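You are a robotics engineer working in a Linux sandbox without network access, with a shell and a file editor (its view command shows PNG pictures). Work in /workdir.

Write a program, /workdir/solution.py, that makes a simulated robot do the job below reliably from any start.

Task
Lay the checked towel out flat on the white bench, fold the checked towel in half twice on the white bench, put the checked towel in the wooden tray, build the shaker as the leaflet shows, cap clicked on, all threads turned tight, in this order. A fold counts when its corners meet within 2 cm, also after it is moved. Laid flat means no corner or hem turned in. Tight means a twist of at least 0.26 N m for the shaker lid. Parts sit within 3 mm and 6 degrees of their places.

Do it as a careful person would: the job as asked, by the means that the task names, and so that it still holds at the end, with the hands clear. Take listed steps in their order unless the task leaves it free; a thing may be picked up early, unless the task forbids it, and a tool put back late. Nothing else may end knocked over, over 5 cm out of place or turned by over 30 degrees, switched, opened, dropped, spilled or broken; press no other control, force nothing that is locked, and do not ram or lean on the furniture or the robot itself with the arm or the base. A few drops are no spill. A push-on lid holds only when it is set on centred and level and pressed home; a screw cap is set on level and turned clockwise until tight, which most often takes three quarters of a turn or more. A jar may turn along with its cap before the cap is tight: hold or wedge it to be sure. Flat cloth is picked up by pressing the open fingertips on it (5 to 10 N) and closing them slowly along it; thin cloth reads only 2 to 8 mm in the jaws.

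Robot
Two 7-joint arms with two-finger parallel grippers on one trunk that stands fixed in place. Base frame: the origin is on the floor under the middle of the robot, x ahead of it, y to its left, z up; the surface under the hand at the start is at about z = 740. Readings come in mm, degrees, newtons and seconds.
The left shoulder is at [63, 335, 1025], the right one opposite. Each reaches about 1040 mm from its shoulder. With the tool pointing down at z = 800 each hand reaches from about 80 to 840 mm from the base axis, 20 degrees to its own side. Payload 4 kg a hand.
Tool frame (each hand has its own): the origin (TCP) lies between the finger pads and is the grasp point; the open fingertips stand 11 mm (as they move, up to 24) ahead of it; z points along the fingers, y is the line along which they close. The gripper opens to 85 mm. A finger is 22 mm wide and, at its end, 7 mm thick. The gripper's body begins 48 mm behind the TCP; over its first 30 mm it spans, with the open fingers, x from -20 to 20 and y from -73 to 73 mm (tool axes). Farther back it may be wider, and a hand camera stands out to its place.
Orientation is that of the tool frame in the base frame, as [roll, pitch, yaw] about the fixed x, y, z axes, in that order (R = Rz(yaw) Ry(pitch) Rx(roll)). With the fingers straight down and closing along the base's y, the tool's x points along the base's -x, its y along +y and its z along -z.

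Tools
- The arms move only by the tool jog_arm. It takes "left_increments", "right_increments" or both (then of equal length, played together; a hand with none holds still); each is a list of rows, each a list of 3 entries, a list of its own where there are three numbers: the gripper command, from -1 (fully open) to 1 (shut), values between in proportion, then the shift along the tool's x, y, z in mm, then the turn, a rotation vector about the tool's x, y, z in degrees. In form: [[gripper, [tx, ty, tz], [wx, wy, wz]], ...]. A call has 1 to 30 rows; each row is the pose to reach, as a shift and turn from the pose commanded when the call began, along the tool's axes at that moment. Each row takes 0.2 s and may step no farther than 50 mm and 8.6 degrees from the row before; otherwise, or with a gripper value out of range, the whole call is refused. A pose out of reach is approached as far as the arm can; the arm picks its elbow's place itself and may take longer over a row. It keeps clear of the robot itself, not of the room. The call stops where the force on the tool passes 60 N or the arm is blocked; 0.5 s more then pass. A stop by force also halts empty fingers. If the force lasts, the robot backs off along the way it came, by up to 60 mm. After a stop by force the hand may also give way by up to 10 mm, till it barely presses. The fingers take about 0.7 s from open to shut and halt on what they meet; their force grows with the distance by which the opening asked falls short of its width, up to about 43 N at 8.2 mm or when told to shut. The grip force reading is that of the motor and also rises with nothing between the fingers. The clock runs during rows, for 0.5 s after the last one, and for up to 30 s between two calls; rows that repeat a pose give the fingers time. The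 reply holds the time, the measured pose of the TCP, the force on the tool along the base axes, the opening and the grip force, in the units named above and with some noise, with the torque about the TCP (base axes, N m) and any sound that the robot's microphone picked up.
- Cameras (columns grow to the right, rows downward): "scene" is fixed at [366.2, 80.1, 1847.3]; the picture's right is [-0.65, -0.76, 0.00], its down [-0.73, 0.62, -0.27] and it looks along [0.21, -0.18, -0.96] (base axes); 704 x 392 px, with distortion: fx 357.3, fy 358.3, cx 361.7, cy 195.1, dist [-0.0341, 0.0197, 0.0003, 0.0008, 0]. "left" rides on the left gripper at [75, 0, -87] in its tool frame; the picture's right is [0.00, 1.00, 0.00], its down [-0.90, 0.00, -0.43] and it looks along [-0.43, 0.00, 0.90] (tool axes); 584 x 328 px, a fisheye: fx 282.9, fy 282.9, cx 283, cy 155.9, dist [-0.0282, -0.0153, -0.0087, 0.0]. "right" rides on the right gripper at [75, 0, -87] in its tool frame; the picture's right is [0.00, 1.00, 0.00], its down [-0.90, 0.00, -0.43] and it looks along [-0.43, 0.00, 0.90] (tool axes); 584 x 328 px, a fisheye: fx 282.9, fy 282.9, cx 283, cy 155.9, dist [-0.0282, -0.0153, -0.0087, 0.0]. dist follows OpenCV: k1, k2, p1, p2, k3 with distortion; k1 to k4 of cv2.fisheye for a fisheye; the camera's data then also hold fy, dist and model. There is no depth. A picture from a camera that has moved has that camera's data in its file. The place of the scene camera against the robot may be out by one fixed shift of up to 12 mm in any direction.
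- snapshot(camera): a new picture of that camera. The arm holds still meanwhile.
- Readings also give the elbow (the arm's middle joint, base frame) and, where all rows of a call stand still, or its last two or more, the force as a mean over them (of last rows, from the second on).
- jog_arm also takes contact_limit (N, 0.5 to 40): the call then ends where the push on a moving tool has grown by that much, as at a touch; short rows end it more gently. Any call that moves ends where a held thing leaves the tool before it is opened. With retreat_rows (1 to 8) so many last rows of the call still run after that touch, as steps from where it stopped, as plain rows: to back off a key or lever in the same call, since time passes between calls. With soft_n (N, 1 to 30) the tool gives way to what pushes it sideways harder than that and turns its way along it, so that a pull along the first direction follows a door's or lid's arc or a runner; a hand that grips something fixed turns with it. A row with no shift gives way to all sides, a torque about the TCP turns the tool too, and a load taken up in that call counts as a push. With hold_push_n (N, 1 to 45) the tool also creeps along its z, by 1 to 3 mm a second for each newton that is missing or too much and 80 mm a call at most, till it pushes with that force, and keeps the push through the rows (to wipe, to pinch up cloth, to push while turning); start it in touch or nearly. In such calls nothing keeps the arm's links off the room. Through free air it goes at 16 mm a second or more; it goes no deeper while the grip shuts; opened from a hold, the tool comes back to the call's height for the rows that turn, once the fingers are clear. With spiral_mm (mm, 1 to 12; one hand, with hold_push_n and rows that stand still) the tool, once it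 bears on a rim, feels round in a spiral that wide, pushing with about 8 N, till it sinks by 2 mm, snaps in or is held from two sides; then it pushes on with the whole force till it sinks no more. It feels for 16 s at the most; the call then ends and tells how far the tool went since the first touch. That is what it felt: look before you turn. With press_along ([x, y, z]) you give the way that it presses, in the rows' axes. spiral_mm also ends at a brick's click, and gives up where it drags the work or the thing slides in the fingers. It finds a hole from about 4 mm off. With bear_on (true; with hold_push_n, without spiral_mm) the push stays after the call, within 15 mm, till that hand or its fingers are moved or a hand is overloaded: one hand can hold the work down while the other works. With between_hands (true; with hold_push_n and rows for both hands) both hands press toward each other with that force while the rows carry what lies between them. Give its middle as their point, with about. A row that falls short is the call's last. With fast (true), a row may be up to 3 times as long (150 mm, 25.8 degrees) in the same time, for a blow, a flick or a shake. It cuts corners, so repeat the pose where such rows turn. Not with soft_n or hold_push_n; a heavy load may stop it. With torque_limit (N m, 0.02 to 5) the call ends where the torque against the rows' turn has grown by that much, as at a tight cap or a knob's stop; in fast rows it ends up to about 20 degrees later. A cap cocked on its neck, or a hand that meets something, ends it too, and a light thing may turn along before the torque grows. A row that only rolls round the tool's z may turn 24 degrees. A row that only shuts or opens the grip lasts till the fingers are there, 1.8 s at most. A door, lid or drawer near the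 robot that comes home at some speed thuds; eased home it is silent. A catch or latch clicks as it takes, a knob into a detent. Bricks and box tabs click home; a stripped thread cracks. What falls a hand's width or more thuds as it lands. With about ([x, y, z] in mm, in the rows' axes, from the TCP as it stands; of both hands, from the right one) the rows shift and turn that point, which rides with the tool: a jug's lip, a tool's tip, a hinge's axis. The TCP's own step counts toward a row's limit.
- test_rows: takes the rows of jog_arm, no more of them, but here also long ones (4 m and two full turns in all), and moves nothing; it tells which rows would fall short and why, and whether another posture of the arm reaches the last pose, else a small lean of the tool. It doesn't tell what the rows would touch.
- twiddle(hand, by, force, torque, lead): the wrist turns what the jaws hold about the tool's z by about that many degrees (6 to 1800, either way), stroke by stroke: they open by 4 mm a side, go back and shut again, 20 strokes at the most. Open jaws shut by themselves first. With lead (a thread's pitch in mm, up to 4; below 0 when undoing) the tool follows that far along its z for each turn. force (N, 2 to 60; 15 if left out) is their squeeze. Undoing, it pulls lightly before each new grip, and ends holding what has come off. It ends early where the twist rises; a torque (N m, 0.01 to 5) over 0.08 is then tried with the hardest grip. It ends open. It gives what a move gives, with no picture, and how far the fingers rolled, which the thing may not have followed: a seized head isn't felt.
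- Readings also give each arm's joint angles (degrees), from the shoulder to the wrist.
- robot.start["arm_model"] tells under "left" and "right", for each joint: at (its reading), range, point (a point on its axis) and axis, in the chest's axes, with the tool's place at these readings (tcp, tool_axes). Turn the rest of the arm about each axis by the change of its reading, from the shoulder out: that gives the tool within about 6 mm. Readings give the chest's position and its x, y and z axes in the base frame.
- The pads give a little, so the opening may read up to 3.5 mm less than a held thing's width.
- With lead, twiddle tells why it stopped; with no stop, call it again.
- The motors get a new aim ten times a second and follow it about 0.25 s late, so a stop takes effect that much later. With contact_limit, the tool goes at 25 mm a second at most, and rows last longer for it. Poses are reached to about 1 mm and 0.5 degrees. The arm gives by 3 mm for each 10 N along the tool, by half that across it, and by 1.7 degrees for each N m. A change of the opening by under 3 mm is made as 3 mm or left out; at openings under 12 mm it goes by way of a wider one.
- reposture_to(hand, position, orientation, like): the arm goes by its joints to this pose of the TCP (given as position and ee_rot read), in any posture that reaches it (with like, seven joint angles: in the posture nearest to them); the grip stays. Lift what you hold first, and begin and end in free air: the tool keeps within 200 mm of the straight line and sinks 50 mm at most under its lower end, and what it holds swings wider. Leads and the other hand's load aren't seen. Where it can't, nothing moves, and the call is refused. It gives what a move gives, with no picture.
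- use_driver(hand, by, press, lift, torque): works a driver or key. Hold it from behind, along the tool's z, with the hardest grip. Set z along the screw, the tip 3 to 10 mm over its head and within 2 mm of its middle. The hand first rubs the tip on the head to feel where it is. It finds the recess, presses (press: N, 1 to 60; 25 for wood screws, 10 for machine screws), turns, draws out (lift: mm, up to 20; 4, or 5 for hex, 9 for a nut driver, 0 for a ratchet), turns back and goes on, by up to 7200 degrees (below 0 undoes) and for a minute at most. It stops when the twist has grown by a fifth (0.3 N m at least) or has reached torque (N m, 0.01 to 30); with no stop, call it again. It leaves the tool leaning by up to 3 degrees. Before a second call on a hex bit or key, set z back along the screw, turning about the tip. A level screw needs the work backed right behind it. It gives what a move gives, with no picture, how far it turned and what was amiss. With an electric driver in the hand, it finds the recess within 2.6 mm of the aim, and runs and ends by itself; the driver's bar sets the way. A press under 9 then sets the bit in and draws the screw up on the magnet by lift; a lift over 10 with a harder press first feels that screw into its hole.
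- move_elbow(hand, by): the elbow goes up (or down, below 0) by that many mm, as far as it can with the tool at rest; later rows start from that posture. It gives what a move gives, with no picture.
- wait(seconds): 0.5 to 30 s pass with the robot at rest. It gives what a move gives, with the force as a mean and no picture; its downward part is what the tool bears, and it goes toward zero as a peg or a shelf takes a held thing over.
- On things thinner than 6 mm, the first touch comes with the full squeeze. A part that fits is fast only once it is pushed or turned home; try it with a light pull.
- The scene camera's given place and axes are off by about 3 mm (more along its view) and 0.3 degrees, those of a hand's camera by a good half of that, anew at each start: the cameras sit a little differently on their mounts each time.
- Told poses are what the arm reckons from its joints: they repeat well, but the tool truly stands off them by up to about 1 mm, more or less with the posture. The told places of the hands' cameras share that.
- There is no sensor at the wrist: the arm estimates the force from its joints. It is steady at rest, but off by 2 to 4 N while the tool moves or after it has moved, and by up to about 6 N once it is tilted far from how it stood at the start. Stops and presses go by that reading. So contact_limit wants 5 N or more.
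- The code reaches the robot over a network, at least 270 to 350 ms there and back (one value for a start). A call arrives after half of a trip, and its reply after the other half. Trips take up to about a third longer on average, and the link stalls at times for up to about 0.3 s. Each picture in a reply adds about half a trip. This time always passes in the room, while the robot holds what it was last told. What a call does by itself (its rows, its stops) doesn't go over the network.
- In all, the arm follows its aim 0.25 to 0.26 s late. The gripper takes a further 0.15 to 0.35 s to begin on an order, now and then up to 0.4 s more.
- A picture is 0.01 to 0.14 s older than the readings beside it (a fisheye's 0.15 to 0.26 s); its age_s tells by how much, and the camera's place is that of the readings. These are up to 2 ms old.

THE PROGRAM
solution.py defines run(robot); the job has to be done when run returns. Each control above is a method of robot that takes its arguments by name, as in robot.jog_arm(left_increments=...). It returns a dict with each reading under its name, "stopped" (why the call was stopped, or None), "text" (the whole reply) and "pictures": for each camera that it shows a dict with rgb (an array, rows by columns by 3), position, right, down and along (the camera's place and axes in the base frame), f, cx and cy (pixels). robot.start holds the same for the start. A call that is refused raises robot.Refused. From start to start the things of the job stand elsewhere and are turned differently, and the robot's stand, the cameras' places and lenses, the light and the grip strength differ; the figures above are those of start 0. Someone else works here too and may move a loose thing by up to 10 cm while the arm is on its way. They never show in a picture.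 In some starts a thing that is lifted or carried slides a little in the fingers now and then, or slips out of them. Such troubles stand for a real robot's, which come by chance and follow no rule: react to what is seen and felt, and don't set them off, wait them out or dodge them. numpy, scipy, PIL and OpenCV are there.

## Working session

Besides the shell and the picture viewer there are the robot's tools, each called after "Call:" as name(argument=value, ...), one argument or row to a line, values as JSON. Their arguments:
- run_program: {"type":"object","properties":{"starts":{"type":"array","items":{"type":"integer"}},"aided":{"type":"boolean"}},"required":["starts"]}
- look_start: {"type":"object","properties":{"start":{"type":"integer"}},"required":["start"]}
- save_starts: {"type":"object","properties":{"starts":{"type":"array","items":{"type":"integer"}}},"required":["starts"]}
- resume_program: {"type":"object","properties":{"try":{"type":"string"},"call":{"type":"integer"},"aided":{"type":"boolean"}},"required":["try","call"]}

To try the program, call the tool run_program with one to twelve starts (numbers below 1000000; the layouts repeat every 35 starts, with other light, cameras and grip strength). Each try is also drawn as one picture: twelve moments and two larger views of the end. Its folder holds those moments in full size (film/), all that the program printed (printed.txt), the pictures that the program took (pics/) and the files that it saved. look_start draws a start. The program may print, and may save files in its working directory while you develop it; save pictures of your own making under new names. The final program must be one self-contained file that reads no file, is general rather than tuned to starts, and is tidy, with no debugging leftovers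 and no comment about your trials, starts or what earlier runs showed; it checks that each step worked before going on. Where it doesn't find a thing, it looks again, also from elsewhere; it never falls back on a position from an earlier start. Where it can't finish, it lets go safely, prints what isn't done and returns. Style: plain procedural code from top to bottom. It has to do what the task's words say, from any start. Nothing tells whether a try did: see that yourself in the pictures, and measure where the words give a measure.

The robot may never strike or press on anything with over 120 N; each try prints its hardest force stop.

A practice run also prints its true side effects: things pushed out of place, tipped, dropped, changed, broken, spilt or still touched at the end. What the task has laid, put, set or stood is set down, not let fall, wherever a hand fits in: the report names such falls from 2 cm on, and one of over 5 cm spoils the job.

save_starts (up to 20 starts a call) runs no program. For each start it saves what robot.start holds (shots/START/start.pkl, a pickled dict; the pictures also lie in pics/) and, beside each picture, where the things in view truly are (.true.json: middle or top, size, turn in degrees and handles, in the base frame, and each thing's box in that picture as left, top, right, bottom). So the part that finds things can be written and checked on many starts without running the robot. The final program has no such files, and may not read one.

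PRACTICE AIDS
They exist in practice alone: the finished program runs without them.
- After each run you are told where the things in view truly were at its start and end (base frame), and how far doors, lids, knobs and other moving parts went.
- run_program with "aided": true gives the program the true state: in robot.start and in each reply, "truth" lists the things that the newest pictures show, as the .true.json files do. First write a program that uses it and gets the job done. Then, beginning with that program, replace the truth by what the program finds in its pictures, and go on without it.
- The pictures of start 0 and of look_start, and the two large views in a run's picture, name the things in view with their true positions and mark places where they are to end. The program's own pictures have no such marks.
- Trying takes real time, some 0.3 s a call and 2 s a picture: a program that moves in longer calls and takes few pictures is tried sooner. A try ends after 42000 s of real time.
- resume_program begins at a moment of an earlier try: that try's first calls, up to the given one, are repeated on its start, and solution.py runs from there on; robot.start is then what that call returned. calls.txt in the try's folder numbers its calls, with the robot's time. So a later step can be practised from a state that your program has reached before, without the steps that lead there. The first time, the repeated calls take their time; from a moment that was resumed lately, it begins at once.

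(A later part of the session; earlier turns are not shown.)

Call:
run_program(
  starts=[9,17,30,20,2,18,23,27,10,25,14,21],
  aided=true,
)

```text
start 9: the program ran to its end; ended at 281 s after 125 calls; force stops 0; side effects: none; picture: runs/032_start9/film.png
truly, at the start (base frame, mm): checked towel middle [504.0, -220.0, 743.0], its own corners [[297.0, -57.0, 744.0], [536.0, -229.0, 743.0], [673.0, -398.0, 741.0], [438.0, -203.0, 742.0]], 57% lying open; white bench top [630.0, 110.0, 740.0], turned -90.0 degrees; linen tray top [483.0, 143.0, 746.0], turned -94.0 degrees; shaker bottle middle [601.0, -507.0, 823.0], turned 33.0 degrees; wire mixing ball middle [379.0, -415.0, 768.0], turned -90.0 degrees; strainer middle [469.0, -415.0, 767.0], turned -90.0 degrees; carry ring middle [468.0, -499.0, 752.0], turned -90.0 degrees; shaker lid middle [371.0, -499.0, 767.0], turned -90.0 degrees; spout cap middle [554.0, -415.0, 758.0], turned -90.0 degrees; wooden tray middle [483.0, 143.0, 752.0], turned -94.0 degrees; grey draining board middle [469.0, -457.0, 746.0], turned -90.0 degrees; shaker leaflet middle [805.0, -263.0, 873.0], turned -89.0 degrees
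truly, at the end (base frame, mm): checked towel middle [481.0, 144.0, 751.0], its own corners [[365.0, 81.0, 751.0], [372.0, 89.0, 747.0], [365.0, 91.0, 748.0], [366.0, 73.0, 747.0]], 27% lying open; white bench top [630.0, 110.0, 740.0], turned -90.0 degrees; linen tray top [483.0, 143.0, 746.0], turned -94.0 degrees; shaker bottle middle [601.0, -507.0, 823.0], turned 33.0 degrees; wire mixing ball middle [379.0, -415.0, 768.0], turned -90.0 degrees; strainer middle [469.0, -415.0, 767.0], turned -90.0 degrees; carry ring middle [468.0, -499.0, 752.0], turned -90.0 degrees; shaker lid middle [371.0, -499.0, 767.0], turned -90.0 degrees; spout cap middle [554.0, -415.0, 758.0], turned -90.0 degrees; wooden tray middle [483.0, 143.0, 752.0], turned -94.0 degrees; grey draining board middle [469.0, -457.0, 746.0], turned -90.0 degrees; shaker leaflet middle [805.0, -263.0, 873.0], turned -89.0 degrees; pink t-shirt middle [471.0, 383.0, 773.0], its own corners (two of the hem, then the upper outer ends) [[466.0, 385.0, 768.0], [470.0, 357.0, 741.0], [489.0, 432.0, 741.0], [515.0, 284.0, 741.0]], the middle of its top edge [543.0, 373.0, 742.0], 18% lying open

start 17: the program ran to its end; ended at 243 s after 108 calls; force stops 0; side effects: none; picture: runs/032_start17/film.png
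truly, at the start (base frame, mm): checked towel middle [454.0, -220.0, 743.0], its own corners [[247.0, -57.0, 744.0], [486.0, -229.0, 743.0], [623.0, -398.0, 741.0], [388.0, -203.0, 742.0]], 57% lying open; white bench top [580.0, 110.0, 740.0], turned -90.0 degrees; linen tray top [469.0, 131.0, 746.0], turned -78.0 degrees; shaker bottle middle [495.0, -505.0, 823.0], turned -90.0 degrees; wire mixing ball middle [315.0, -424.0, 768.0], turned -90.0 degrees; strainer middle [596.0, -502.0, 759.0], turned -90.0 degrees; carry ring middle [404.0, -509.0, 752.0], turned -90.0 degrees; shaker lid middle [307.0, -508.0, 767.0], turned -90.0 degrees; spout cap middle [628.0, -424.0, 750.0], turned -145.0 degrees; grey draining board middle [405.0, -467.0, 746.0], turned -90.0 degrees; wooden tray middle [469.0, 131.0, 752.0], turned -78.0 degrees
truly, at the end (base frame, mm): checked towel middle [371.0, -196.0, 743.0], its own corners [[345.0, -19.0, 741.0], [217.0, -297.0, 742.0], [214.0, -299.0, 744.0], [348.0, -18.0, 742.0]], 49% lying open; white bench top [580.0, 110.0, 740.0], turned -90.0 degrees; linen tray top [469.0, 131.0, 746.0], turned -79.0 degrees; shaker bottle middle [495.0, -505.0, 823.0], turned -90.0 degrees; wire mixing ball middle [315.0, -424.0, 768.0], turned -90.0 degrees; strainer middle [596.0, -502.0, 759.0], turned -90.0 degrees; carry ring middle [404.0, -509.0, 752.0], turned -90.0 degrees; shaker lid middle [307.0, -508.0, 767.0], turned -90.0 degrees; spout cap middle [628.0, -424.0, 750.0], turned -145.0 degrees; wooden tray middle [469.0, 131.0, 752.0], turned -79.0 degrees; pink t-shirt middle [421.0, 383.0, 773.0], its own corners (two of the hem, then the upper outer ends) [[416.0, 385.0, 768.0], [420.0, 357.0, 741.0], [439.0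, 432.0, 741.0], [465.0, 284.0, 741.0]], the middle of its top edge [493.0, 373.0, 742.0], 18% lying open; shaker leaflet middle [785.0, -276.0, 873.0], turned -92.0 degrees
TROUBLE the fingers did not catch the end of the fold
The left hand could not be drawn back.

start 30: the program ran to its end; ended at 322 s after 142 calls; force stops 0; side effects: none; picture: runs/032_start30/film.png
truly, at the start (base frame, mm): checked towel middle [454.0, -120.0, 743.0], its own corners [[247.0, 43.0, 744.0], [486.0, -129.0, 743.0], [623.0, -298.0, 741.0], [388.0, -103.0, 742.0]], 57% lying open; white bench top [580.0, 210.0, 740.0], turned -90.0 degrees; linen tray top [418.0, 215.0, 746.0], turned -101.0 degrees; shaker bottle middle [499.0, -418.0, 823.0], turned -95.0 degrees; wire mixing ball middle [321.0, -233.0, 759.0], turned -136.0 degrees; strainer middle [584.0, -320.0, 759.0], turned -178.0 degrees; carry ring middle [415.0, -433.0, 752.0], turned -176.0 degrees; shaker lid middle [312.0, -402.0, 767.0], turned -90.0 degrees; spout cap middle [394.0, -337.0, 758.0], turned 34.0 degrees; grey draining board middle [410.0, -360.0, 746.0], turned -90.0 degrees; wooden tray middle [418.0, 215.0, 752.0], turned -101.0 degrees; shaker leaflet middle [756.0, -185.0, 873.0], turned -90.0 degrees
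truly, at the end (base frame, mm): checked towel middle [427.0, 212.0, 750.0], its own corners [[293.0, 189.0, 752.0], [310.0, 173.0, 747.0], [310.0, 169.0, 748.0], [297.0, 181.0, 747.0]], 28% lying open; white bench top [580.0, 210.0, 740.0], turned -90.0 degrees; linen tray top [418.0, 215.0, 746.0], turned -101.0 degrees; shaker bottle middle [499.0, -418.0, 823.0], turned -95.0 degrees; wire mixing ball middle [450.0, -308.0, 767.0], turned -136.0 degrees; strainer middle [584.0, -320.0, 759.0], turned -178.0 degrees; carry ring middle [415.0, -433.0, 752.0], turned -176.0 degrees; shaker lid middle [312.0, -402.0, 767.0], turned -90.0 degrees; spout cap middle [394.0, -337.0, 758.0], turned 34.0 degrees; wooden tray middle [418.0, 215.0, 752.0], turned -101.0 degrees; grey draining board middle [410.0, -360.0, 746.0], turned -90.0 degrees; shaker leaflet middle [756.0, -185.0, 873.0], turned -90.0 degrees; pink t-shirt middle [421.0, 483.0, 773.0], its own corners (two of the hem, then the upper outer ends) [[416.0, 485.0, 768.0], [420.0, 457.0, 741.0], [439.0, 532.0, 741.0], [465.0, 384.0, 741.0]], the middle of its top edge [493.0, 473.0, 742.0], 18% lying open

start 20: the program ran to its end; ended at 305 s after 135 calls; force stops 0; side effects: none; picture: runs/032_start20/film.png
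truly, at the start (base frame, mm): checked towel middle [454.0, -170.0, 743.0], its own corners [[247.0, -7.0, 744.0], [486.0, -179.0, 743.0], [623.0, -348.0, 741.0], [388.0, -153.0, 742.0]], 57% lying open; white bench top [580.0, 160.0, 740.0], turned -90.0 degrees; linen tray top [465.0, 153.0, 746.0], turned -93.0 degrees; shaker bottle middle [637.0, -453.0, 815.0], turned 126.0 degrees; wire mixing ball middle [359.0, -403.0, 767.0], turned -75.0 degrees; strainer middle [398.0, -375.0, 767.0], turned -94.0 degrees; carry ring middle [390.0, -458.0, 752.0], turned -94.0 degrees; shaker lid middle [245.0, -492.0, 763.0], turned 131.0 degrees; spout cap middle [268.0, -394.0, 758.0], turned 14.0 degrees; grey draining board middle [395.0, -416.0, 746.0], turned -94.0 degrees; wooden tray middle [465.0, 153.0, 752.0], turned -93.0 degrees; shaker leaflet middle [762.0, -171.0, 873.0], turned -93.0 degrees
truly, at the end (base frame, mm): checked towel middle [284.0, -137.0, 740.0], its own corners [[202.0, -191.0, 674.0], [221.0, -186.0, 729.0], [216.0, -187.0, 707.0], [210.0, -202.0, 691.0]], 26% lying open; white bench top [580.0, 160.0, 740.0], turned -90.0 degrees; linen tray top [465.0, 153.0, 746.0], turned -93.0 degrees; shaker bottle middle [637.0, -453.0, 815.0], turned 126.0 degrees; wire mixing ball middle [359.0, -403.0, 767.0], turned -75.0 degrees; strainer middle [398.0, -376.0, 767.0], turned -92.0 degrees; carry ring middle [390.0, -458.0, 752.0], turned -94.0 degrees; shaker lid middle [245.0, -492.0, 763.0], turned 131.0 degrees; spout cap middle [268.0, -394.0, 758.0], turned 14.0 degrees; grey draining board middle [395.0, -416.0, 746.0], turned -94.0 degrees; wooden tray middle [465.0, 153.0, 752.0], turned -93.0 degrees; shaker leaflet middle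 [762.0, -171.0, 873.0], turned -93.0 degrees
TROUBLE an arm met something on its way

start 2: the program ran to its end; ended at 553 s after 176 calls; force stops 0; side effects: none; picture: runs/032_start2/film.png
truly, at the start (base frame, mm): checked towel middle [604.0, -220.0, 743.0], its own corners [[397.0, -57.0, 744.0], [636.0, -229.0, 743.0], [773.0, -398.0, 741.0], [538.0, -203.0, 742.0]], 57% lying open; white bench top [730.0, 110.0, 740.0], turned -90.0 degrees; linen tray top [698.0, 138.0, 746.0], turned -99.0 degrees; shaker bottle middle [668.0, -516.0, 823.0], turned -124.0 degrees; wire mixing ball middle [470.0, -418.0, 768.0], turned -90.0 degrees; strainer middle [560.0, -418.0, 767.0], turned -90.0 degrees; carry ring middle [558.0, -502.0, 752.0], turned -90.0 degrees; shaker lid middle [427.0, -483.0, 767.0], turned -173.0 degrees; spout cap middle [472.0, -562.0, 750.0], turned -161.0 degrees; wooden tray middle [698.0, 138.0, 752.0], turned -99.0 degrees; grey draining board middle [560.0, -460.0, 746.0], turned -90.0 degrees
truly, at the end (base frame, mm): checked towel middle [663.0, -209.0, 747.0], its own corners [[534.0, -11.0, 741.0], [456.0, -316.0, 741.0], [628.0, -255.0, 744.0], [663.0, -136.0, 741.0]], 61% lying open; white bench top [730.0, 110.0, 740.0], turned -90.0 degrees; linen tray top [698.0, 138.0, 746.0], turned -99.0 degrees; shaker bottle middle [668.0, -516.0, 823.0], turned -124.0 degrees; wire mixing ball middle [470.0, -418.0, 768.0], turned -90.0 degrees; strainer middle [560.0, -418.0, 767.0], turned -90.0 degrees; carry ring middle [558.0, -502.0, 752.0], turned -90.0 degrees; shaker lid middle [427.0, -483.0, 767.0], turned -173.0 degrees; spout cap middle [472.0, -562.0, 750.0], turned -161.0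 degrees; grey draining board middle [560.0, -460.0, 746.0], turned -90.0 degrees; wooden tray middle [698.0, 138.0, 752.0], turned -99.0 degrees
TROUBLE the towel would not lie flat

start 18: the program ran to its end; ended at 447 s after 174 calls; force stops 0; side effects: none; picture: runs/032_start18/film.png
truly, at the start (base frame, mm): checked towel middle [604.0, -70.0, 743.0], its own corners [[397.0, 93.0, 744.0], [636.0, -79.0, 743.0], [773.0, -248.0, 741.0], [538.0, -53.0, 742.0]], 57% lying open; white bench top [730.0, 260.0, 740.0], turned -90.0 degrees; linen tray top [584.0, 286.0, 746.0], turned -75.0 degrees; shaker bottle middle [748.0, -337.0, 815.0], turned -87.0 degrees; wire mixing ball middle [468.0, -169.0, 759.0], turned 126.0 degrees; strainer middle [562.0, -280.0, 767.0], turned -90.0 degrees; carry ring middle [591.0, -378.0, 752.0], turned -31.0 degrees; shaker lid middle [450.0, -410.0, 764.0], turned 130.0 degrees; spout cap middle [647.0, -280.0, 758.0], turned -90.0 degrees; grey draining board middle [562.0, -322.0, 746.0], turned -90.0 degrees; wooden tray middle [584.0, 286.0, 752.0], turned -75.0 degrees
truly, at the end (base frame, mm): checked towel middle [587.0, 284.0, 750.0], its own corners [[470.0, 219.0, 747.0], [485.0, 205.0, 747.0], [486.0, 210.0, 749.0], [490.0, 206.0, 751.0]], 28% lying open; white bench top [730.0, 260.0, 740.0], turned -90.0 degrees; linen tray top [584.0, 286.0, 746.0], turned -75.0 degrees; shaker bottle middle [748.0, -337.0, 815.0], turned -87.0 degrees; wire mixing ball middle [834.0, -289.0, 759.0], turned 4.0 degrees; strainer middle [561.0, -280.0, 767.0], turned -90.0 degrees; carry ring middle [590.0, -378.0, 752.0], turned -31.0 degrees; shaker lid middle [450.0, -411.0,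 764.0], turned 130.0 degrees; spout cap middle [646.0, -280.0, 758.0], turned -90.0 degrees; wooden tray middle [584.0, 286.0, 752.0], turned -75.0 degrees; grey draining board middle [561.0, -322.0, 746.0], turned -90.0 degrees; pink t-shirt middle [571.0, 533.0, 773.0], its own corners (two of the hem, then the upper outer ends) [[566.0, 534.0, 768.0], [570.0, 507.0, 741.0], [589.0, 582.0, 741.0], [615.0, 434.0, 741.0]], the middle of its top edge [643.0, 523.0, 742.0], 18% lying open; shaker leaflet middle [953.0, -148.0, 873.0], turned -87.0 degrees

start 23: the program ran to its end; ended at 376 s after 167 calls; force stops 0; side effects: none; picture: runs/032_start23/film.png
truly, at the start (base frame, mm): checked towel middle [554.0, -220.0, 743.0], its own corners [[347.0, -57.0, 744.0], [586.0, -229.0, 743.0], [723.0, -398.0, 741.0], [488.0, -203.0, 742.0]], 57% lying open; white bench top [680.0, 110.0, 740.0], turned -90.0 degrees; linen tray top [622.0, 133.0, 746.0], turned -85.0 degrees; shaker bottle middle [633.0, -518.0, 823.0], turned -33.0 degrees; wire mixing ball middle [420.0, -418.0, 768.0], turned -90.0 degrees; strainer middle [510.0, -418.0, 767.0], turned -90.0 degrees; carry ring middle [529.0, -534.0, 752.0], turned -139.0 degrees; shaker lid middle [416.0, -530.0, 767.0], turned -168.0 degrees; spout cap middle [348.0, -431.0, 750.0], turned -140.0 degrees; grey draining board middle [510.0, -460.0, 746.0], turned -90.0 degrees; wooden tray middle [622.0, 133.0, 752.0], turned -85.0 degrees
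truly, at the end (base frame, mm): checked towel middle [443.0, -230.0, 750.0], its own corners [[434.0, -345.0, 741.0], [394.0, -263.0, 741.0], [355.0, -323.0, 741.0], [477.0, -343.0, 742.0]], 25% lying open; white bench top [680.0, 110.0, 740.0], turned -90.0 degrees; linen tray top [622.0, 133.0, 746.0], turned -85.0 degrees; shaker bottle middle [633.0, -518.0, 823.0], turned -33.0 degrees; wire mixing ball middle [420.0, -418.0, 768.0], turned -90.0 degrees; strainer middle [510.0, -419.0, 767.0], turned -89.0 degrees; carry ring middle [529.0, -534.0, 752.0], turned -139.0 degrees; shaker lid middle [416.0, -530.0, 767.0], turned -168.0 degrees; spout cap middle [348.0, -431.0, 750.0], turned -140.0 degrees; wooden tray middle [622.0, 133.0, 752.0], turned -85.0 degrees; grey draining board middle [510.0, -460.0, 746.0], turned -90.0 degrees; shaker leaflet middle [909.0, -329.0, 873.0], turned -91.0 degrees
TROUBLE the fingers did not catch all the layers

start 27: the program ran to its end; ended at 347 s after 153 calls; force stops 0; side effects: none; picture: runs/032_start27/film.png
truly, at the start (base frame, mm): checked towel middle [604.0, -70.0, 743.0], its own corners [[397.0, 93.0, 744.0], [636.0, -79.0, 743.0], [773.0, -248.0, 741.0], [538.0, -53.0, 742.0]], 57% lying open; white bench top [730.0, 260.0, 740.0], turned -90.0 degrees; linen tray top [641.0, 288.0, 746.0], turned -82.0 degrees; shaker bottle middle [646.0, -349.0, 823.0], turned -88.0 degrees; wire mixing ball middle [464.0, -275.0, 768.0], turned -88.0 degrees; strainer middle [554.0, -272.0, 767.0], turned -88.0 degrees; carry ring middle [555.0, -356.0, 752.0], turned -88.0 degrees; shaker lid middle [404.0, -348.0, 764.0], turned 65.0 degrees; spout cap middle [828.0, -358.0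, 750.0], turned -16.0 degrees; grey draining board middle [555.0, -314.0, 746.0], turned -88.0 degrees; wooden tray middle [641.0, 288.0, 752.0], turned -82.0 degrees
truly, at the end (base frame, mm): checked towel middle [485.0, -53.0, 744.0], its own corners [[473.0, -179.0, 742.0], [352.0, -108.0, 715.0], [352.0, -104.0, 720.0], [486.0, -183.0, 741.0]], 30% lying open; white bench top [730.0, 260.0, 740.0], turned -90.0 degrees; linen tray top [641.0, 288.0, 746.0], turned -82.0 degrees; shaker bottle middle [646.0, -349.0, 823.0], turned -88.0 degrees; wire mixing ball middle [464.0, -275.0, 768.0], turned -88.0 degrees; strainer middle [554.0, -272.0, 767.0], turned -88.0 degrees; carry ring middle [555.0, -356.0, 752.0], turned -88.0 degrees; shaker lid middle [404.0, -348.0, 764.0], turned 65.0 degrees; spout cap middle [828.0, -358.0, 750.0], turned -16.0 degrees; grey draining board middle [555.0, -314.0, 746.0], turned -88.0 degrees; wooden tray middle [641.0, 288.0, 752.0], turned -82.0 degrees; shaker leaflet middle [946.0, -87.0, 873.0], turned -92.0 degrees
TROUBLE the fingers did not catch all the layers

start 10: the program ran to its end; ended at 350 s after 164 calls; force stops 0; side effects: none; picture: runs/032_start10/film.png
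truly, at the start (base frame, mm): checked towel middle [504.0, -120.0, 743.0], its own corners [[297.0, 43.0, 744.0], [536.0, -129.0, 743.0], [673.0, -298.0, 741.0], [438.0, -103.0, 742.0]], 57% lying open; white bench top [630.0, 210.0, 740.0], turned -90.0 degrees; linen tray top [560.0, 210.0, 746.0], turned -70.0 degrees; shaker bottle middle [569.0, -399.0, 823.0], turned 139.0 degrees; wire mixing ball middle [370.0, -318.0, 768.0], turned -90.0 degrees; strainer middle [460.0, -318.0, 767.0], turned -90.0 degrees; carry ring middle [458.0, -402.0, 752.0], turned -90.0 degrees; shaker lid middle [322.0, -447.0, 763.0], turned -115.0 degrees; spout cap middle [647.0, -356.0, 750.0], turned 178.0 degrees; wooden tray middle [560.0, 210.0, 752.0], turned -70.0 degrees; grey draining board middle [460.0, -360.0, 746.0], turned -90.0 degrees; shaker leaflet middle [829.0, -195.0, 873.0], turned -81.0 degrees
truly, at the end (base frame, mm): checked towel middle [354.0, -97.0, 747.0], its own corners [[244.0, -152.0, 707.0], [256.0, -134.0, 728.0], [252.0, -135.0, 728.0], [250.0, -131.0, 729.0]], 27% lying open; white bench top [630.0, 210.0, 740.0], turned -90.0 degrees; linen tray top [548.0, 245.0, 746.0], turned -69.0 degrees; shaker bottle middle [569.0, -399.0, 823.0], turned 140.0 degrees; wire mixing ball middle [370.0, -318.0, 768.0], turned -90.0 degrees; strainer middle [460.0, -318.0, 767.0], turned -90.0 degrees; carry ring middle [458.0, -402.0, 752.0], turned -90.0 degrees; shaker lid middle [322.0, -447.0, 763.0], turned -115.0 degrees; spout cap middle [647.0, -356.0, 750.0], turned 178.0 degrees; grey draining board middle [460.0, -360.0, 746.0], turned -90.0 degrees; wooden tray middle [548.0, 245.0, 752.0], turned -69.0 degrees; shaker leaflet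 middle [829.0, -195.0, 873.0], turned -81.0 degrees
TROUBLE an arm met something on its way

start 25: the program ran to its end; ended at 315 s after 139 calls; force stops 0; side effects: none; picture: runs/032_start25/film.png
truly, at the start (base frame, mm): checked towel middle [604.0, -170.0, 743.0], its own corners [[397.0, -7.0, 744.0], [636.0, -179.0, 743.0], [773.0, -348.0, 741.0], [538.0, -153.0, 742.0]], 57% lying open; white bench top [730.0, 160.0, 740.0], turned -90.0 degrees; linen tray top [691.0, 117.0, 746.0], turned -90.0 degrees; shaker bottle middle [661.0, -399.0, 823.0], turned -93.0 degrees; wire mixing ball middle [474.0, -396.0, 767.0], turned 52.0 degrees; strainer middle [560.0, -368.0, 767.0], turned -90.0 degrees; carry ring middle [558.0, -452.0, 752.0], turned -90.0 degrees; shaker lid middle [435.0, -493.0, 764.0], turned -42.0 degrees; spout cap middle [767.0, -429.0, 750.0], turned 146.0 degrees; grey draining board middle [560.0, -410.0, 746.0], turned -90.0 degrees
truly, at the end (base frame, mm): checked towel middle [689.0, 155.0, 751.0], its own corners [[557.0, 126.0, 752.0], [574.0, 110.0, 747.0], [569.0, 121.0, 748.0], [568.0, 108.0, 748.0]], 27% lying open; white bench top [730.0, 160.0, 740.0], turned -90.0 degrees; linen tray top [691.0, 155.0, 746.0], turned -92.0 degrees; shaker bottle middle [661.0, -399.0, 823.0], turned -93.0 degrees; wire mixing ball middle [474.0, -396.0, 767.0], turned 52.0 degrees; strainer middle [560.0, -368.0, 767.0], turned -90.0 degrees; carry ring middle [558.0, -452.0, 752.0], turned -90.0 degrees; shaker lid middle [435.0, -493.0, 764.0], turned -42.0 degrees; spout cap middle [767.0, -429.0, 750.0], turned 146.0 degrees; wooden tray middle [691.0, 155.0, 752.0], turned -92.0 degrees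; grey draining board middle [560.0, -410.0, 746.0], turned -90.0 degrees; shaker leaflet middle [934.0, -297.0, 873.0], turned -94.0 degrees; pink t-shirt middle [571.0, 433.0, 773.0], its own corners (two of the hem, then the upper outer ends) [[566.0, 434.0, 768.0], [570.0, 407.0, 741.0], [589.0, 482.0, 741.0], [615.0, 334.0, 741.0]], the middle of its top edge [643.0, 423.0, 742.0], 18% lying open
solution.py:28: RuntimeWarning: invalid value encountered in divide
  return np.array(v, float) / np.linalg.norm(v)
EXC ValueError: cannot convert float NaN to integer

start 14: the program ran to its end; ended at 443 s after 192 calls; force stops 0; side effects: none; picture: runs/032_start14/film.png
truly, at the start (base frame, mm): checked towel middle [504.0, -120.0, 743.0], its own corners [[297.0, 43.0, 744.0], [536.0, -129.0, 743.0], [673.0, -298.0, 741.0], [438.0, -103.0, 742.0]], 57% lying open; white bench top [630.0, 210.0, 740.0], turned -90.0 degrees; linen tray top [490.0, 222.0, 746.0], turned -84.0 degrees; shaker bottle middle [681.0, -453.0, 815.0], turned 141.0 degrees; wire mixing ball middle [370.0, -318.0, 768.0], turned -90.0 degrees; strainer middle [460.0, -318.0, 767.0], turned -90.0 degrees; carry ring middle [693.0, -360.0, 744.0], turned 85.0 degrees; shaker lid middle [309.0, -379.0, 764.0], turned -1.0 degrees; spout cap middle [363.0, -466.0, 750.0], turned 48.0 degrees; wooden tray middle [490.0, 222.0, 752.0], turned -84.0 degrees; grey draining board middle [460.0, -360.0, 746.0], turned -90.0 degrees
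truly, at the end (base frame, mm): checked towel middle [352.0, -127.0, 748.0], its own corners [[273.0, -173.0, 757.0], [260.0, -135.0, 695.0], [252.0, -141.0, 705.0], [280.0, -183.0, 764.0]], 22% lying open; white bench top [630.0, 210.0, 740.0], turned -90.0 degrees; linen tray top [490.0, 222.0, 746.0], turned -84.0 degrees; shaker bottle middle [681.0, -453.0, 815.0], turned 141.0 degrees; wire mixing ball middle [370.0, -318.0, 768.0], turned -90.0 degrees; strainer middle [460.0, -318.0, 767.0], turned -90.0 degrees; carry ring middle [693.0, -360.0, 744.0], turned 85.0 degrees; shaker lid middle [309.0, -379.0, 764.0], turned -1.0 degrees; spout cap middle [363.0, -466.0, 750.0], turned 48.0 degrees; wooden tray middle [490.0, 222.0, 752.0], turned -84.0 degrees; grey draining board middle [460.0, -360.0, 746.0], turned -90.0 degrees; shaker leaflet middle [866.0, -235.0, 873.0], turned -88.0 degrees
TROUBLE an arm met something on its way

start 21: the program ran to its end; ended at 318 s after 137 calls; force stops 0; side effects: none; picture: runs/032_start21/film.png
truly, at the start (base frame, mm): checked towel middle [554.0, -170.0, 743.0], its own corners [[347.0, -7.0, 744.0], [586.0, -179.0, 743.0], [723.0, -348.0, 741.0], [488.0, -153.0, 742.0]], 57% lying open; white bench top [680.0, 160.0, 740.0], turned -90.0 degrees; linen tray top [576.0, 113.0, 746.0], turned -93.0 degrees; shaker bottle middle [696.0, -445.0, 815.0], turned -160.0 degrees; wire mixing ball middle [454.0, -475.0, 767.0], turned 165.0 degrees; strainer middle [489.0, -384.0, 767.0], turned -89.0 degrees; carry ring middle [381.0, -471.0, 752.0], turned -3.0 degrees; shaker lid middle [591.0, -458.0, 767.0], turned -96.0 degrees; spout cap middle [518.0, -518.0, 754.0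], turned -173.0 degrees; grey draining board middle [490.0, -426.0, 746.0], turned -89.0 degrees; wooden tray middle [576.0, 113.0, 752.0], turned -93.0 degrees
truly, at the end (base frame, mm): checked towel middle [606.0, 142.0, 764.0], its own corners [[710.0, 142.0, 766.0], [465.0, 92.0, 752.0], [453.0, 93.0, 756.0], [605.0, 127.0, 752.0]], 26% lying open; white bench top [680.0, 160.0, 740.0], turned -90.0 degrees; linen tray top [579.0, 153.0, 746.0], turned -93.0 degrees; shaker bottle middle [696.0, -445.0, 815.0], turned -160.0 degrees; wire mixing ball middle [454.0, -475.0, 767.0], turned 165.0 degrees; strainer middle [489.0, -384.0, 767.0], turned -89.0 degrees; carry ring middle [381.0, -471.0, 752.0], turned -3.0 degrees; shaker lid middle [591.0, -458.0, 767.0], turned -96.0 degrees; spout cap middle [518.0, -518.0, 754.0], turned -173.0 degrees; wooden tray middle [579.0, 153.0, 752.0], turned -93.0 degrees; grey draining board middle [490.0, -426.0, 746.0], turned -89.0 degrees; shaker leaflet middle [882.0, -268.0, 873.0], turned -98.0 degrees; pink t-shirt middle [521.0, 433.0, 773.0], its own corners (two of the hem, then the upper outer ends) [[516.0, 435.0, 768.0], [520.0, 407.0, 741.0], [539.0, 482.0, 741.0], [565.0, 334.0, 741.0]], the middle of its top edge [593.0, 423.0, 742.0], 18% lying open
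```

```bash
cd /workdir && python3 sm3.py runs/032_start{9,17,30,20,2,18} | cut -c1-300
```

```text
== /032_start9  [ variant 9 {'TOWEL_ONLY': True, 'ARC': 1, 'FAR': 20, 'LAND': 180} ]flat 0.95 299 315 437 429; f1 AD -1,6 BC -2,11 [ overhang 2 ]
   c shut AD 1,-3,-6 z 773 AB 10,290 BC 4,1 [ rod end moved [3 2] ] [ scoop 3 ] [ base [ 325 -194] [ 522 -225] ] [ corners [ 296 -222] [ 520 -257] ]
   f2 pull A-C 13,79,61 D-C 13,75,65 B-C 4,-1 C [ 299 -232] max 102 [ outer [([-7, -4]), ([2, 3])] ] [ corners [ 296 -228] [ 520 -255] ]
   f2 pull A-C 13,41,39 D-C 12,37,43 B-C 4,-1 C [ 299 -232] max 60 [ outer [([-2, -1]), ([2, 5])] ] [ corners [ 296 -229] [ 520 -252] ]
   f2 laid A-C 6,41,33 D-C 5,38,37 B-C 4,0 C [ 304 -255] max 54
   f2 open A-C 2,-7,1 D-C 5,-16,-1 B-C 3,0 C [ 302 -253] max 16
   packet A-C 3,-10,4 D-C 7,-19,3 B-C 4,0 C [ 302 -254] max 20
   t pushed A-C 2,-11,3 D-C 5,-19,2 B-C 3,-1 C [ 267 -247] max 19 [ overhang 4 ]
   t pinched A-C 1,-12,2 D-C 0,-20,-2 B-C 5,-2 C [ 272 -244] max 20
   t laid A-C 1,-12,0 D-C -2,-19,-3 B-C 2,0 C [386  89] max 20
   packet A-C 0,-10,3 D-C 1,-18,-1 B-C 7,-2 C [365  91] max 18

== 032_start17  [ variant 17 {'TOWEL_ONLY': True, 'ARC': 0, 'FAR': 20, 'LAND': 150} ]flat 1.0 309 315 455 439; f1 AD 0,6 BC -1,6f1 AD 0,6 BC -1,6 [ overhang 2 ]
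   c shut AD 0,0,-2 z 775 AB 7,292 BC 2,2 [ rod end moved [8 4] ] [ scoop 1 ] [ rod end moved [-30   2] ] [ scoop 1 ] [ rod end moved [-4 -8] ] [ scoop 5 ] [ rod end moved [  2 -30] ] [ scoop 13 ]
    !!  the fingers did not catch the end of the fold ['dev_run', 'fold_along', 'take_left_side']
    !! arm can: row 8 (row 8: the arm would meet the other arm; short by 12.0 mm and 0.0 degrees)

== 032_start30  [ variant 30 {'TOWEL_ONLY': True, 'ARC': 1, 'FAR': 26, 'LAND': 210} ]flat 0.99 312 314 448 448; f1 AD 1,8 BC -1,5 [ overhang 2 ]
   c shut AD 1,1,-1 z 771 AB 6,290 BC 1,5 [ rod end moved [2 2] ] [ scoop 3 ] [ base [263 -88] [ 459 -127] ] [ corners [ 232 -115] [ 456 -159] ]
   f2 pull A-C -1,78,61 D-C -1,78,59 B-C 1,4 C [ 232 -124] max 99 [ outer [([-7, -5]), ([-0,  0,  4])] ] [ corners [ 232 -121] [ 456 -159] ]
   f2 pull A-C -1,41,40 D-C -1,41,38 B-C 1,4 C [ 232 -124] max 57 [ outer [([-0, -0]), ([2, 1, 3])] ] [ corners [ 232 -121] [ 456 -157] ]
   f2 laid A-C -5,26,31 D-C -5,26,29 B-C 1,4 C [ 236 -133] max 40
   f2 open A-C -7,15,8 D-C -9,11,1 B-C 0,4 C [ 236 -132] max 18
   packet A-C -8,15,8 D-C -9,11,1 B-C 1,4 C [ 236 -132] max 18
   t pushed A-C -8,16,8 D-C -8,11,2 B-C 1,4 C [ 215 -134] max 19
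    !! m can: row 5 (row 5: the arm would meet the robot's body; short by 5.0 mm and 0.0 degrees)
    !!  can: row 1 (row 1: the arm would meet the robot's body; short by 12.0 mm and 0.0 degrees) [ overhang 4 ]
   t pinched A-C -13,14,24 D-C -10,9,15 B-C -2,5 C [ 228 -131] max 31
   t laid A-C 4,7,27 D-C 0,5,19 B-C -4,4 C [326 168] max 31
   packet A-C -17,20,4 D-C -13,12,-1 B-C 0,4 C [310 169] max 26

== 032_start20  [ variant 20 {'TOWEL_ONLY': True, 'ARC': 1, 'FAR': 20, 'LAND': 180} ]flat 0.97 311 315 434 438; f1 AD -1,10 BC -4,7 [ overhang 2 ]
   c shut AD 0,2,0 z 777 AB 9,290 BC -1,5 [ rod end moved [-20 -21] ] [ scoop 0 ] [ rod end moved [  1 -18] ] [ scoop 0 ] [ rod end moved [ -1 -23] ] [ scoop 0 ] [ rod end moved [ 7 14] ] [ scoop 4 ] [ base [ 266 -137] [ 466 -165] ] [ corners [ 237 -165] [ 465 -197] ]
   f2 pull A-C 0,71,71 D-C 0,72,68 B-C -2,7 C [ 239 -170] max 100 [ outer [([-4, -5,  2]), ([2, 1, 3])] ] [ corners [ 237 -169] [ 465 -195] ]
   f2 pull A-C 0,34,50 D-C 0,35,47 B-C -2,7 C [ 239 -170] max 60 [ outer [([-0, -3]), ([ 2, -0,  2])] ] [ corners [ 237 -171] [ 465 -194] ]
   f2 laid A-C -7,28,39 D-C -7,30,35 B-C -3,6 C [ 245 -189] max 48
   f2 open A-C -25,1,7 D-C -11,-20,0 B-C -3,6 C [ 244 -189] max 27
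   packet A-C -22,-14,7 D-C -10,-21,0 B-C -2,6 C [ 243 -188] max 29
   t pushed A-C -21,-14,-4 D-C -7,-20,-8 B-C -3,6 C [ 215 -190] max 27
    !! m can: row 5 (row 5: the arm would meet the robot's body; short by 4.0 mm and 0.0 degrees)
    !!  can: row 1 (row 1: the arm would meet the robot's body; short by 12.0 mm and 0.0 degrees) [ overhang 2 ]
    !! an: row 11 (row 11: the arm would meet the robot's body; short by 28.0 mm and 0.0 degrees)
    !! n arm met something on its way ['dev_run', 'put_in_tray', 'grip_overhang', 'play', 'call']

== /032_start2  [ variant 2 {'TOWEL_ONLY': True, 'ARC': 0, 'FAR': 26, 'LAND': 180} ]flat 0.99 301 315 448 452; flat 0.54 299 216 101 407; 
    !! !! TROUBLE the towel would not lie flat ['dev_run', 'spread_towel', 'lay_flat']

== 032_start18  [ variant 18 {'TOWEL_ONLY': True, 'ARC': 1, 'FAR': 20, 'LAND': 150} ]flat 0.96 293 314 436 449; flat 0.58 306 210 347 139; flat 1.0 292 316 454 439; f1 AD 1,3 BC -3,6 [ overhang 2 ]
   c shut AD 4,2,0 z 773 AB 16,290 BC -1,4 [ rod end moved [1 1] ] [ scoop 2 ] [ base [419 -37] [611 -70] ] [ corners [389 -65] [ 609 -103] ]
   f2 pull A-C 16,76,66 D-C 12,76,64 B-C -4,-2 C [390 -73] max 105 [ outer [([-6, -5]), ([2, 3, 6])] ] [ corners [389 -71] [ 609 -100] ]
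   f2 pull A-C 14,37,45 D-C 10,38,42 B-C -4,-2 C [390 -73] max 63 [ outer [([ 1, -1]), ([1, 1, 3])] ] [ corners [389 -71] [609 -99] ]
   f2 laid A-C 12,16,33 D-C 9,17,31 B-C -4,-2 C [391 -76] max 42
   f2 open A-C 4,0,1 D-C 7,-5,1 B-C -4,-2 C [391 -75] max 11
   packet A-C -9,-1,-2 D-C 6,-5,2 B-C -4,-2 C [389 -74] max 16
    !! >> REFUSED swing left [ 583.  236. 1020.]
   t pushed A-C -7,0,-5 D-C 6,-5,7 B-C -3,-2 C [358 -79] max 18 [ overhang 4 ]
   t pinched A-C -12,9,11 D-C 3,-8,-2 B-C -1,-1 C [366 -73] max 26
   t laid A-C -11,6,13 D-C 5,-6,-5 B-C -1,-1 C [506 217] max 26
   packet A-C -16,9,-2 D-C 4,-4,2 B-C -1,-5 C [486 210] max 24
```

```bash
cd /workdir && python3 sm3.py runs/032_start{23,27,10,25,14,21} | cut -c1-300
```

```text
== 032_start23  [ variant 23 {'TOWEL_ONLY': True, 'ARC': 1, 'FAR': 26, 'LAND': 210} ]flat 0.99 291 313 456 445; f1 AD -2,6 BC 48,53 [ overhang 2 ]
   c shut AD -4,1,0 z 778 AB -43,242 BC 52,48 [ rod end moved [6 2] ] [ scoop 4 ] [ base [ 386 -189 ] [ 536 -207] ] [ corners [ 358 -219] [ 536 -239] ]
   f2 pull A-C 11,64,74 D-C 15,64,73 B-C 56,42 C [ 362 -217] max 98 [ outer [([2, 1]), ([6, 0])] ] [ corners [ 358 -217] [ 536 -236] ]
   f2 pull A-C 10,33,51 D-C 14,33,50 B-C 56,43 C [ 362 -217] max 70 [ outer [([3, 4]), ([0])] ] [ corners [ 358 -214] [ 536 -236] ]
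   f2 laid A-C 7,25,42 D-C 12,24,42 B-C 54,45 C [ 363 -225] max 70
   f2 open A-C 24,-13,0 D-C 40,-20,0 B-C 52,46 C [ 388 -234] max 69
   packet A-C 90,-56,0 D-C 110,-56,0 B-C 52,46 C [ 400 -274] max 123
   packet A-C 90,-56,0 D-C 110,-56,0 B-C 52,46 C [ 400 -274] max 123
   packet A-C 90,-56,0 D-C 110,-56,0 B-C 52,46 C [ 400 -274] max 123
   t pushed A-C 100,-36,0 D-C 120,-32,0 B-C 43,56 C [ 370 -307] max 124 [ overhang 0 ] [ overhang 0 ] [ overhang 0 ] [ overhang 0 ]
    !! !! TROUBLE the fingers did not catch all the layers ['dev_run', 'put_in_tray']

== 032_start27  [ variant 27 {'TOWEL_ONLY': True, 'ARC': 0, 'FAR': 20, 'LAND': 180} ]flat 1.0 308 315 457 452; f1 AD -1,7 BC 0,6 [ overhang 2 ]
   c shut AD 1,1,-2 z 777 AB 14,293 BC 3,1 [ rod end moved [5 1] ] [ scoop 2 ] [ base [424 -42] [623 -75] ] [ corners [395 -70] [ 622 -108] ]
   f2 pull A-C 16,79,71 D-C 16,79,71 B-C 3,1 C [397 -84] max 107 [ outer [([-9, -5]), ([5])] ] [ corners [395 -77] [ 622 -103] ]
   f2 pull A-C 14,38,51 D-C 14,38,50 B-C 3,1 C [397 -82] max 65 [ outer [([-2, -1]), ([2])] ] [ corners [395 -78] [ 622 -101] ]
   f2 laid A-C 14,14,39 D-C 13,13,38 B-C 3,0 C [398 -83] max 44
   f2 open A-C 45,-44,-2 D-C 49,-46,-2 B-C 3,0 C [412 -86] max 67
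   packet A-C 129,-88,-1 D-C 135,-90,-2 B-C 3,1 C [421 -84] max 162
   packet A-C 129,-88,-1 D-C 135,-90,-2 B-C 3,1 C [421 -84] max 162
   packet A-C 129,-88,-1 D-C 135,-90,-2 B-C 3,1 C [421 -84] max 162
   t pushed A-C 136,-75,-1 D-C 142,-77,-2 B-C 3,1 C [ 368 -106] max 161 [ overhang 1 ] [ overhang 2 ] [ overhang 2 ] [ overhang 0 ]
    !! !! TROUBLE the fingers did not catch all the layers ['dev_run', 'put_in_tray']

== 032_start10  [ variant 10 {'TOWEL_ONLY': True, 'ARC': 1, 'FAR': 14, 'LAND': 150} ]flat 0.94 311 313 412 428; f1 AD -2,4 BC -1,4 [ overhang 2 ]
   c shut AD -2,-1,-4 z 776 AB 5,292 BC 2,1 [ rod end moved [4 6] ] [ scoop 8 ] [ rod end moved [-4  2] ] [ scoop 2 ] [ base [ 321 -101] [ 518 -121 ] ] [ corners [ 293 -131] [ 519 -154] ]
   f2 pull A-C 0,65,68 D-C 2,64,69 B-C 2,1 C [ 294 -129] max 94 [ outer [([ 0, -1]), ([ 2, -1, -0])] ] [ corners [ 293 -132] [ 519 -154] ]
   f2 pull A-C 0,31,47 D-C 3,30,48 B-C 2,0 C [ 294 -128] max 58 [ outer [([-0, -3, -4]), ([-1,  0])] ] [ corners [ 293 -135] [ 519 -154] ]
   f2 laid A-C -2,15,36 D-C 0,13,36 B-C 2,0 C [ 296 -139] max 41
   f2 open A-C 0,0,1 D-C 2,-2,0 B-C 2,0 C [ 296 -138] max 3
   packet A-C -2,-25,-1 D-C 1,-3,1 B-C 3,0 C [ 295 -138] max 25
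   packet A-C -2,-25,-1 D-C 1,-3,1 B-C 3,0 C [ 295 -138] max 25
   packet A-C -2,-25,-1 D-C 1,-3,1 B-C 3,0 C [ 295 -138] max 25
   t pushed A-C -2,-24,-1 D-C 1,-3,1 B-C 3,0 C [ 293 -138] max 24 [ overhang 0 ] [ overhang 0 ]
    !! can: row 10 (row 10: the arm would meet the robot's body; short by 4.0 mm and 0.0 degrees) [ overhang 0 ]
    !! m can: row 7 (row 7: the arm would meet the robot's body; short by 7.0 mm and 0.0 degrees) [ overhang 0 ]
    !! can: row 11 (row 11: the arm would meet the robot's body; short by 4.0 mm and 0.0 degrees)
    !! n arm met something on its way ['dev_run', 'put_in_tray', 'grip_overhang', 'play', 'call']

== 032_start25  [ variant 25 {'TOWEL_ONLY': True, 'ARC': 0, 'FAR': 14, 'LAND': 210} ]flat 1.0 308 315 453 453; f1 AD 0,6 BC 0,6 [ overhang 2 ]
   c shut AD -2,-2,-8 z 774 AB 8,292 BC 6,-1 [ rod end moved [-1  2] ] [ scoop 2 ] [ base [ 439 -134] [ 637 -165] ] [ corners [ 410 -163] [ 636 -197] ]
   f2 pull A-C 11,74,67 D-C 13,71,72 B-C 5,-4 C [ 412 -168] max 104 [ outer [([-1,  0]), ([-0, -1,  2])] ] [ corners [ 410 -163] [ 636 -198] ]
   f2 pull A-C 11,40,48 D-C 14,36,52 B-C 6,-5 C [ 411 -167] max 67 [ outer [([-1, -2, -1]), ([-3,  1])] ] [ corners [ 410 -164] [ 636 -199] ]
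   f2 laid A-C 10,15,34 D-C 13,11,38 B-C 5,-6 C [ 411 -165] max 45
   f2 open A-C 5,-5,10 D-C 2,-14,1 B-C 5,-6 C [ 411 -164] max 14
   packet A-C -7,-2,9 D-C 2,-14,0 B-C 5,-5 C [ 411 -164] max 17
   t pushed A-C -10,-2,7 D-C 1,-14,4 B-C 4,-5 C [ 355 -168] max 16 [ overhang 4 ]
   t pinched A-C -9,-1,13 D-C -1,-16,3 B-C 5,-6 C [ 363 -162] max 24
   t laid A-C -6,-1,14 D-C -1,-15,1 B-C 3,-5 C [594 123] max 24
   packet A-C -12,5,4 D-C -1,-13,0 B-C 5,-11 C [569 121] max 23
    !! ValueError: cannot convert float NaN to integer

== 032_start14  [ variant 14 {'TOWEL_ONLY': True, 'ARC': 1, 'FAR': 20, 'LAND': 180} ]flat 0.99 285 316 444 449; flat 0.38 302 314 166 160; flat 0.88 304 310 357 376; f1 AD 1,7 BC 0,10 [ overhang 2 ]
   c shut AD -4,-1,-3 z 775 AB 6,287 BC 8,4 [ rod end moved [8 4] ] [ scoop 1 ] [ rod end moved [-0 -6] ] [ scoop 4 ] [ base [337 -88] [ 537 -106] ] [ corners [ 310 -118] [ 538 -138] ]
   f2 pull A-C 6,62,64 D-C 10,60,66 B-C 3,-1 C [ 312 -114] max 96 [ outer [([-0, -2]), ([ 3, -1, -2])] ] [ corners [ 310 -119] [ 538 -139] ]
   f2 pull A-C 6,28,41 D-C 10,26,43 B-C 3,-1 C [ 312 -114] max 59 [ outer [([2, 1]), ([-1, -1])] ] [ corners [ 310 -117] [ 538 -140] ]
   f2 laid A-C 6,2,32 D-C 10,0,33 B-C 3,-1 C [ 312 -110] max 41
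   f2 open A-C 29,25,1 D-C 39,23,18 B-C 2,0 C [ 326 -116] max 51
   packet A-C 47,-42,4 D-C 52,-52,17 B-C 2,-2 C [ 335 -109] max 75
   packet A-C 47,-42,4 D-C 52,-52,17 B-C 2,-2 C [ 335 -109] max 75
   packet A-C 47,-42,4 D-C 52,-52,17 B-C 2,-2 C [ 335 -109] max 75
   t pushed A-C 53,-37,10 D-C 60,-46,23 B-C 9,0 C [ 256 -136] max 79 [ overhang 1 ] [ overhang 2 ]
    !! m can: row 9 (row 9: the arm would meet the robot's body; short by 6.0 mm and 0.0 degrees) [ overhang 1 ]
    !! m can: row 7 (row 7: the arm would meet the robot's body; short by 3.0 mm and 0.0 degrees) [ overhang 0 ]
    !! can: row 11 (row 11: the arm would meet the robot's body; short by 4.0 mm and 0.0 degrees)
    !! n arm met something on its way ['dev_run', 'put_in_tray', 'grip_overhang', 'play', 'call']

== 032_start21  [ variant 21 {'TOWEL_ONLY': True, 'ARC': 0, 'FAR': 20, 'LAND': 180} ]flat 1.0 300 315 454 446; f1 AD -1,5 BC 1,10 [ overhang 2 ]
   c shut AD -5,-4,-8 z 760 AB -8,289 BC 4,5 [ rod end moved [-6  3] ] [ scoop 2 ] [ base [ 383  -147] [ 589 -161] ] [ corners [ 356 -177] [ 590 -193] ]
   f2 pull A-C -6,69,49 D-C 0,65,55 B-C 6,-4 C [ 362 -172] max 89 [ outer [([ 1, -0]), ([3, 1, 3])] ] [ corners [ 356 -177] [ 590 -191] ]
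   f2 pull A-C -6,39,28 D-C -1,34,33 B-C 6,-4 C [ 362 -172] max 53 [ outer [([3, 0]), ([ 1, -2,  2])] ] [ corners [ 356 -175] [ 590 -190] ]
   f2 laid A-C -9,20,15 D-C -4,16,20 B-C 6,-4 C [ 365 -175] max 33
   f2 open A-C 29,-26,3 D-C 36,-38,-5 B-C 5,-6 C [ 373 -177] max 52
   packet A-C 84,-96,-1 D-C 102,-96,-5 B-C 5,-6 C [ 380 -175] max 140
   packet A-C 84,-96,-1 D-C 102,-96,-5 B-C 5,-6 C [ 380 -175] max 140
   packet A-C 84,-96,-1 D-C 102,-96,-5 B-C 5,-6 C [ 380 -175] max 140
   t pushed A-C 88,-96,5 D-C 105,-94,3 B-C 5,-4 C [ 304 -181] max 140 [ overhang 3 ]
   t pinched A-C 73,-97,-27 D-C 90,-96,-30 B-C 7,-5 C [ 315 -179] max 134
   t laid A-C 231,51,-16 D-C 127,36,-30 B-C 4,-6 C [479  91] max 237
   packet A-C 257,49,10 D-C 152,34,-4 B-C 12,-1 C [453  93] max 261
   packet A-C 257,49,10 D-C 152,34,-4 B-C 12,-1 C [453  93] max 261
   packet A-C 257,49,10 D-C 152,34,-4 B-C 12,-1 C [453  93] max 261
```

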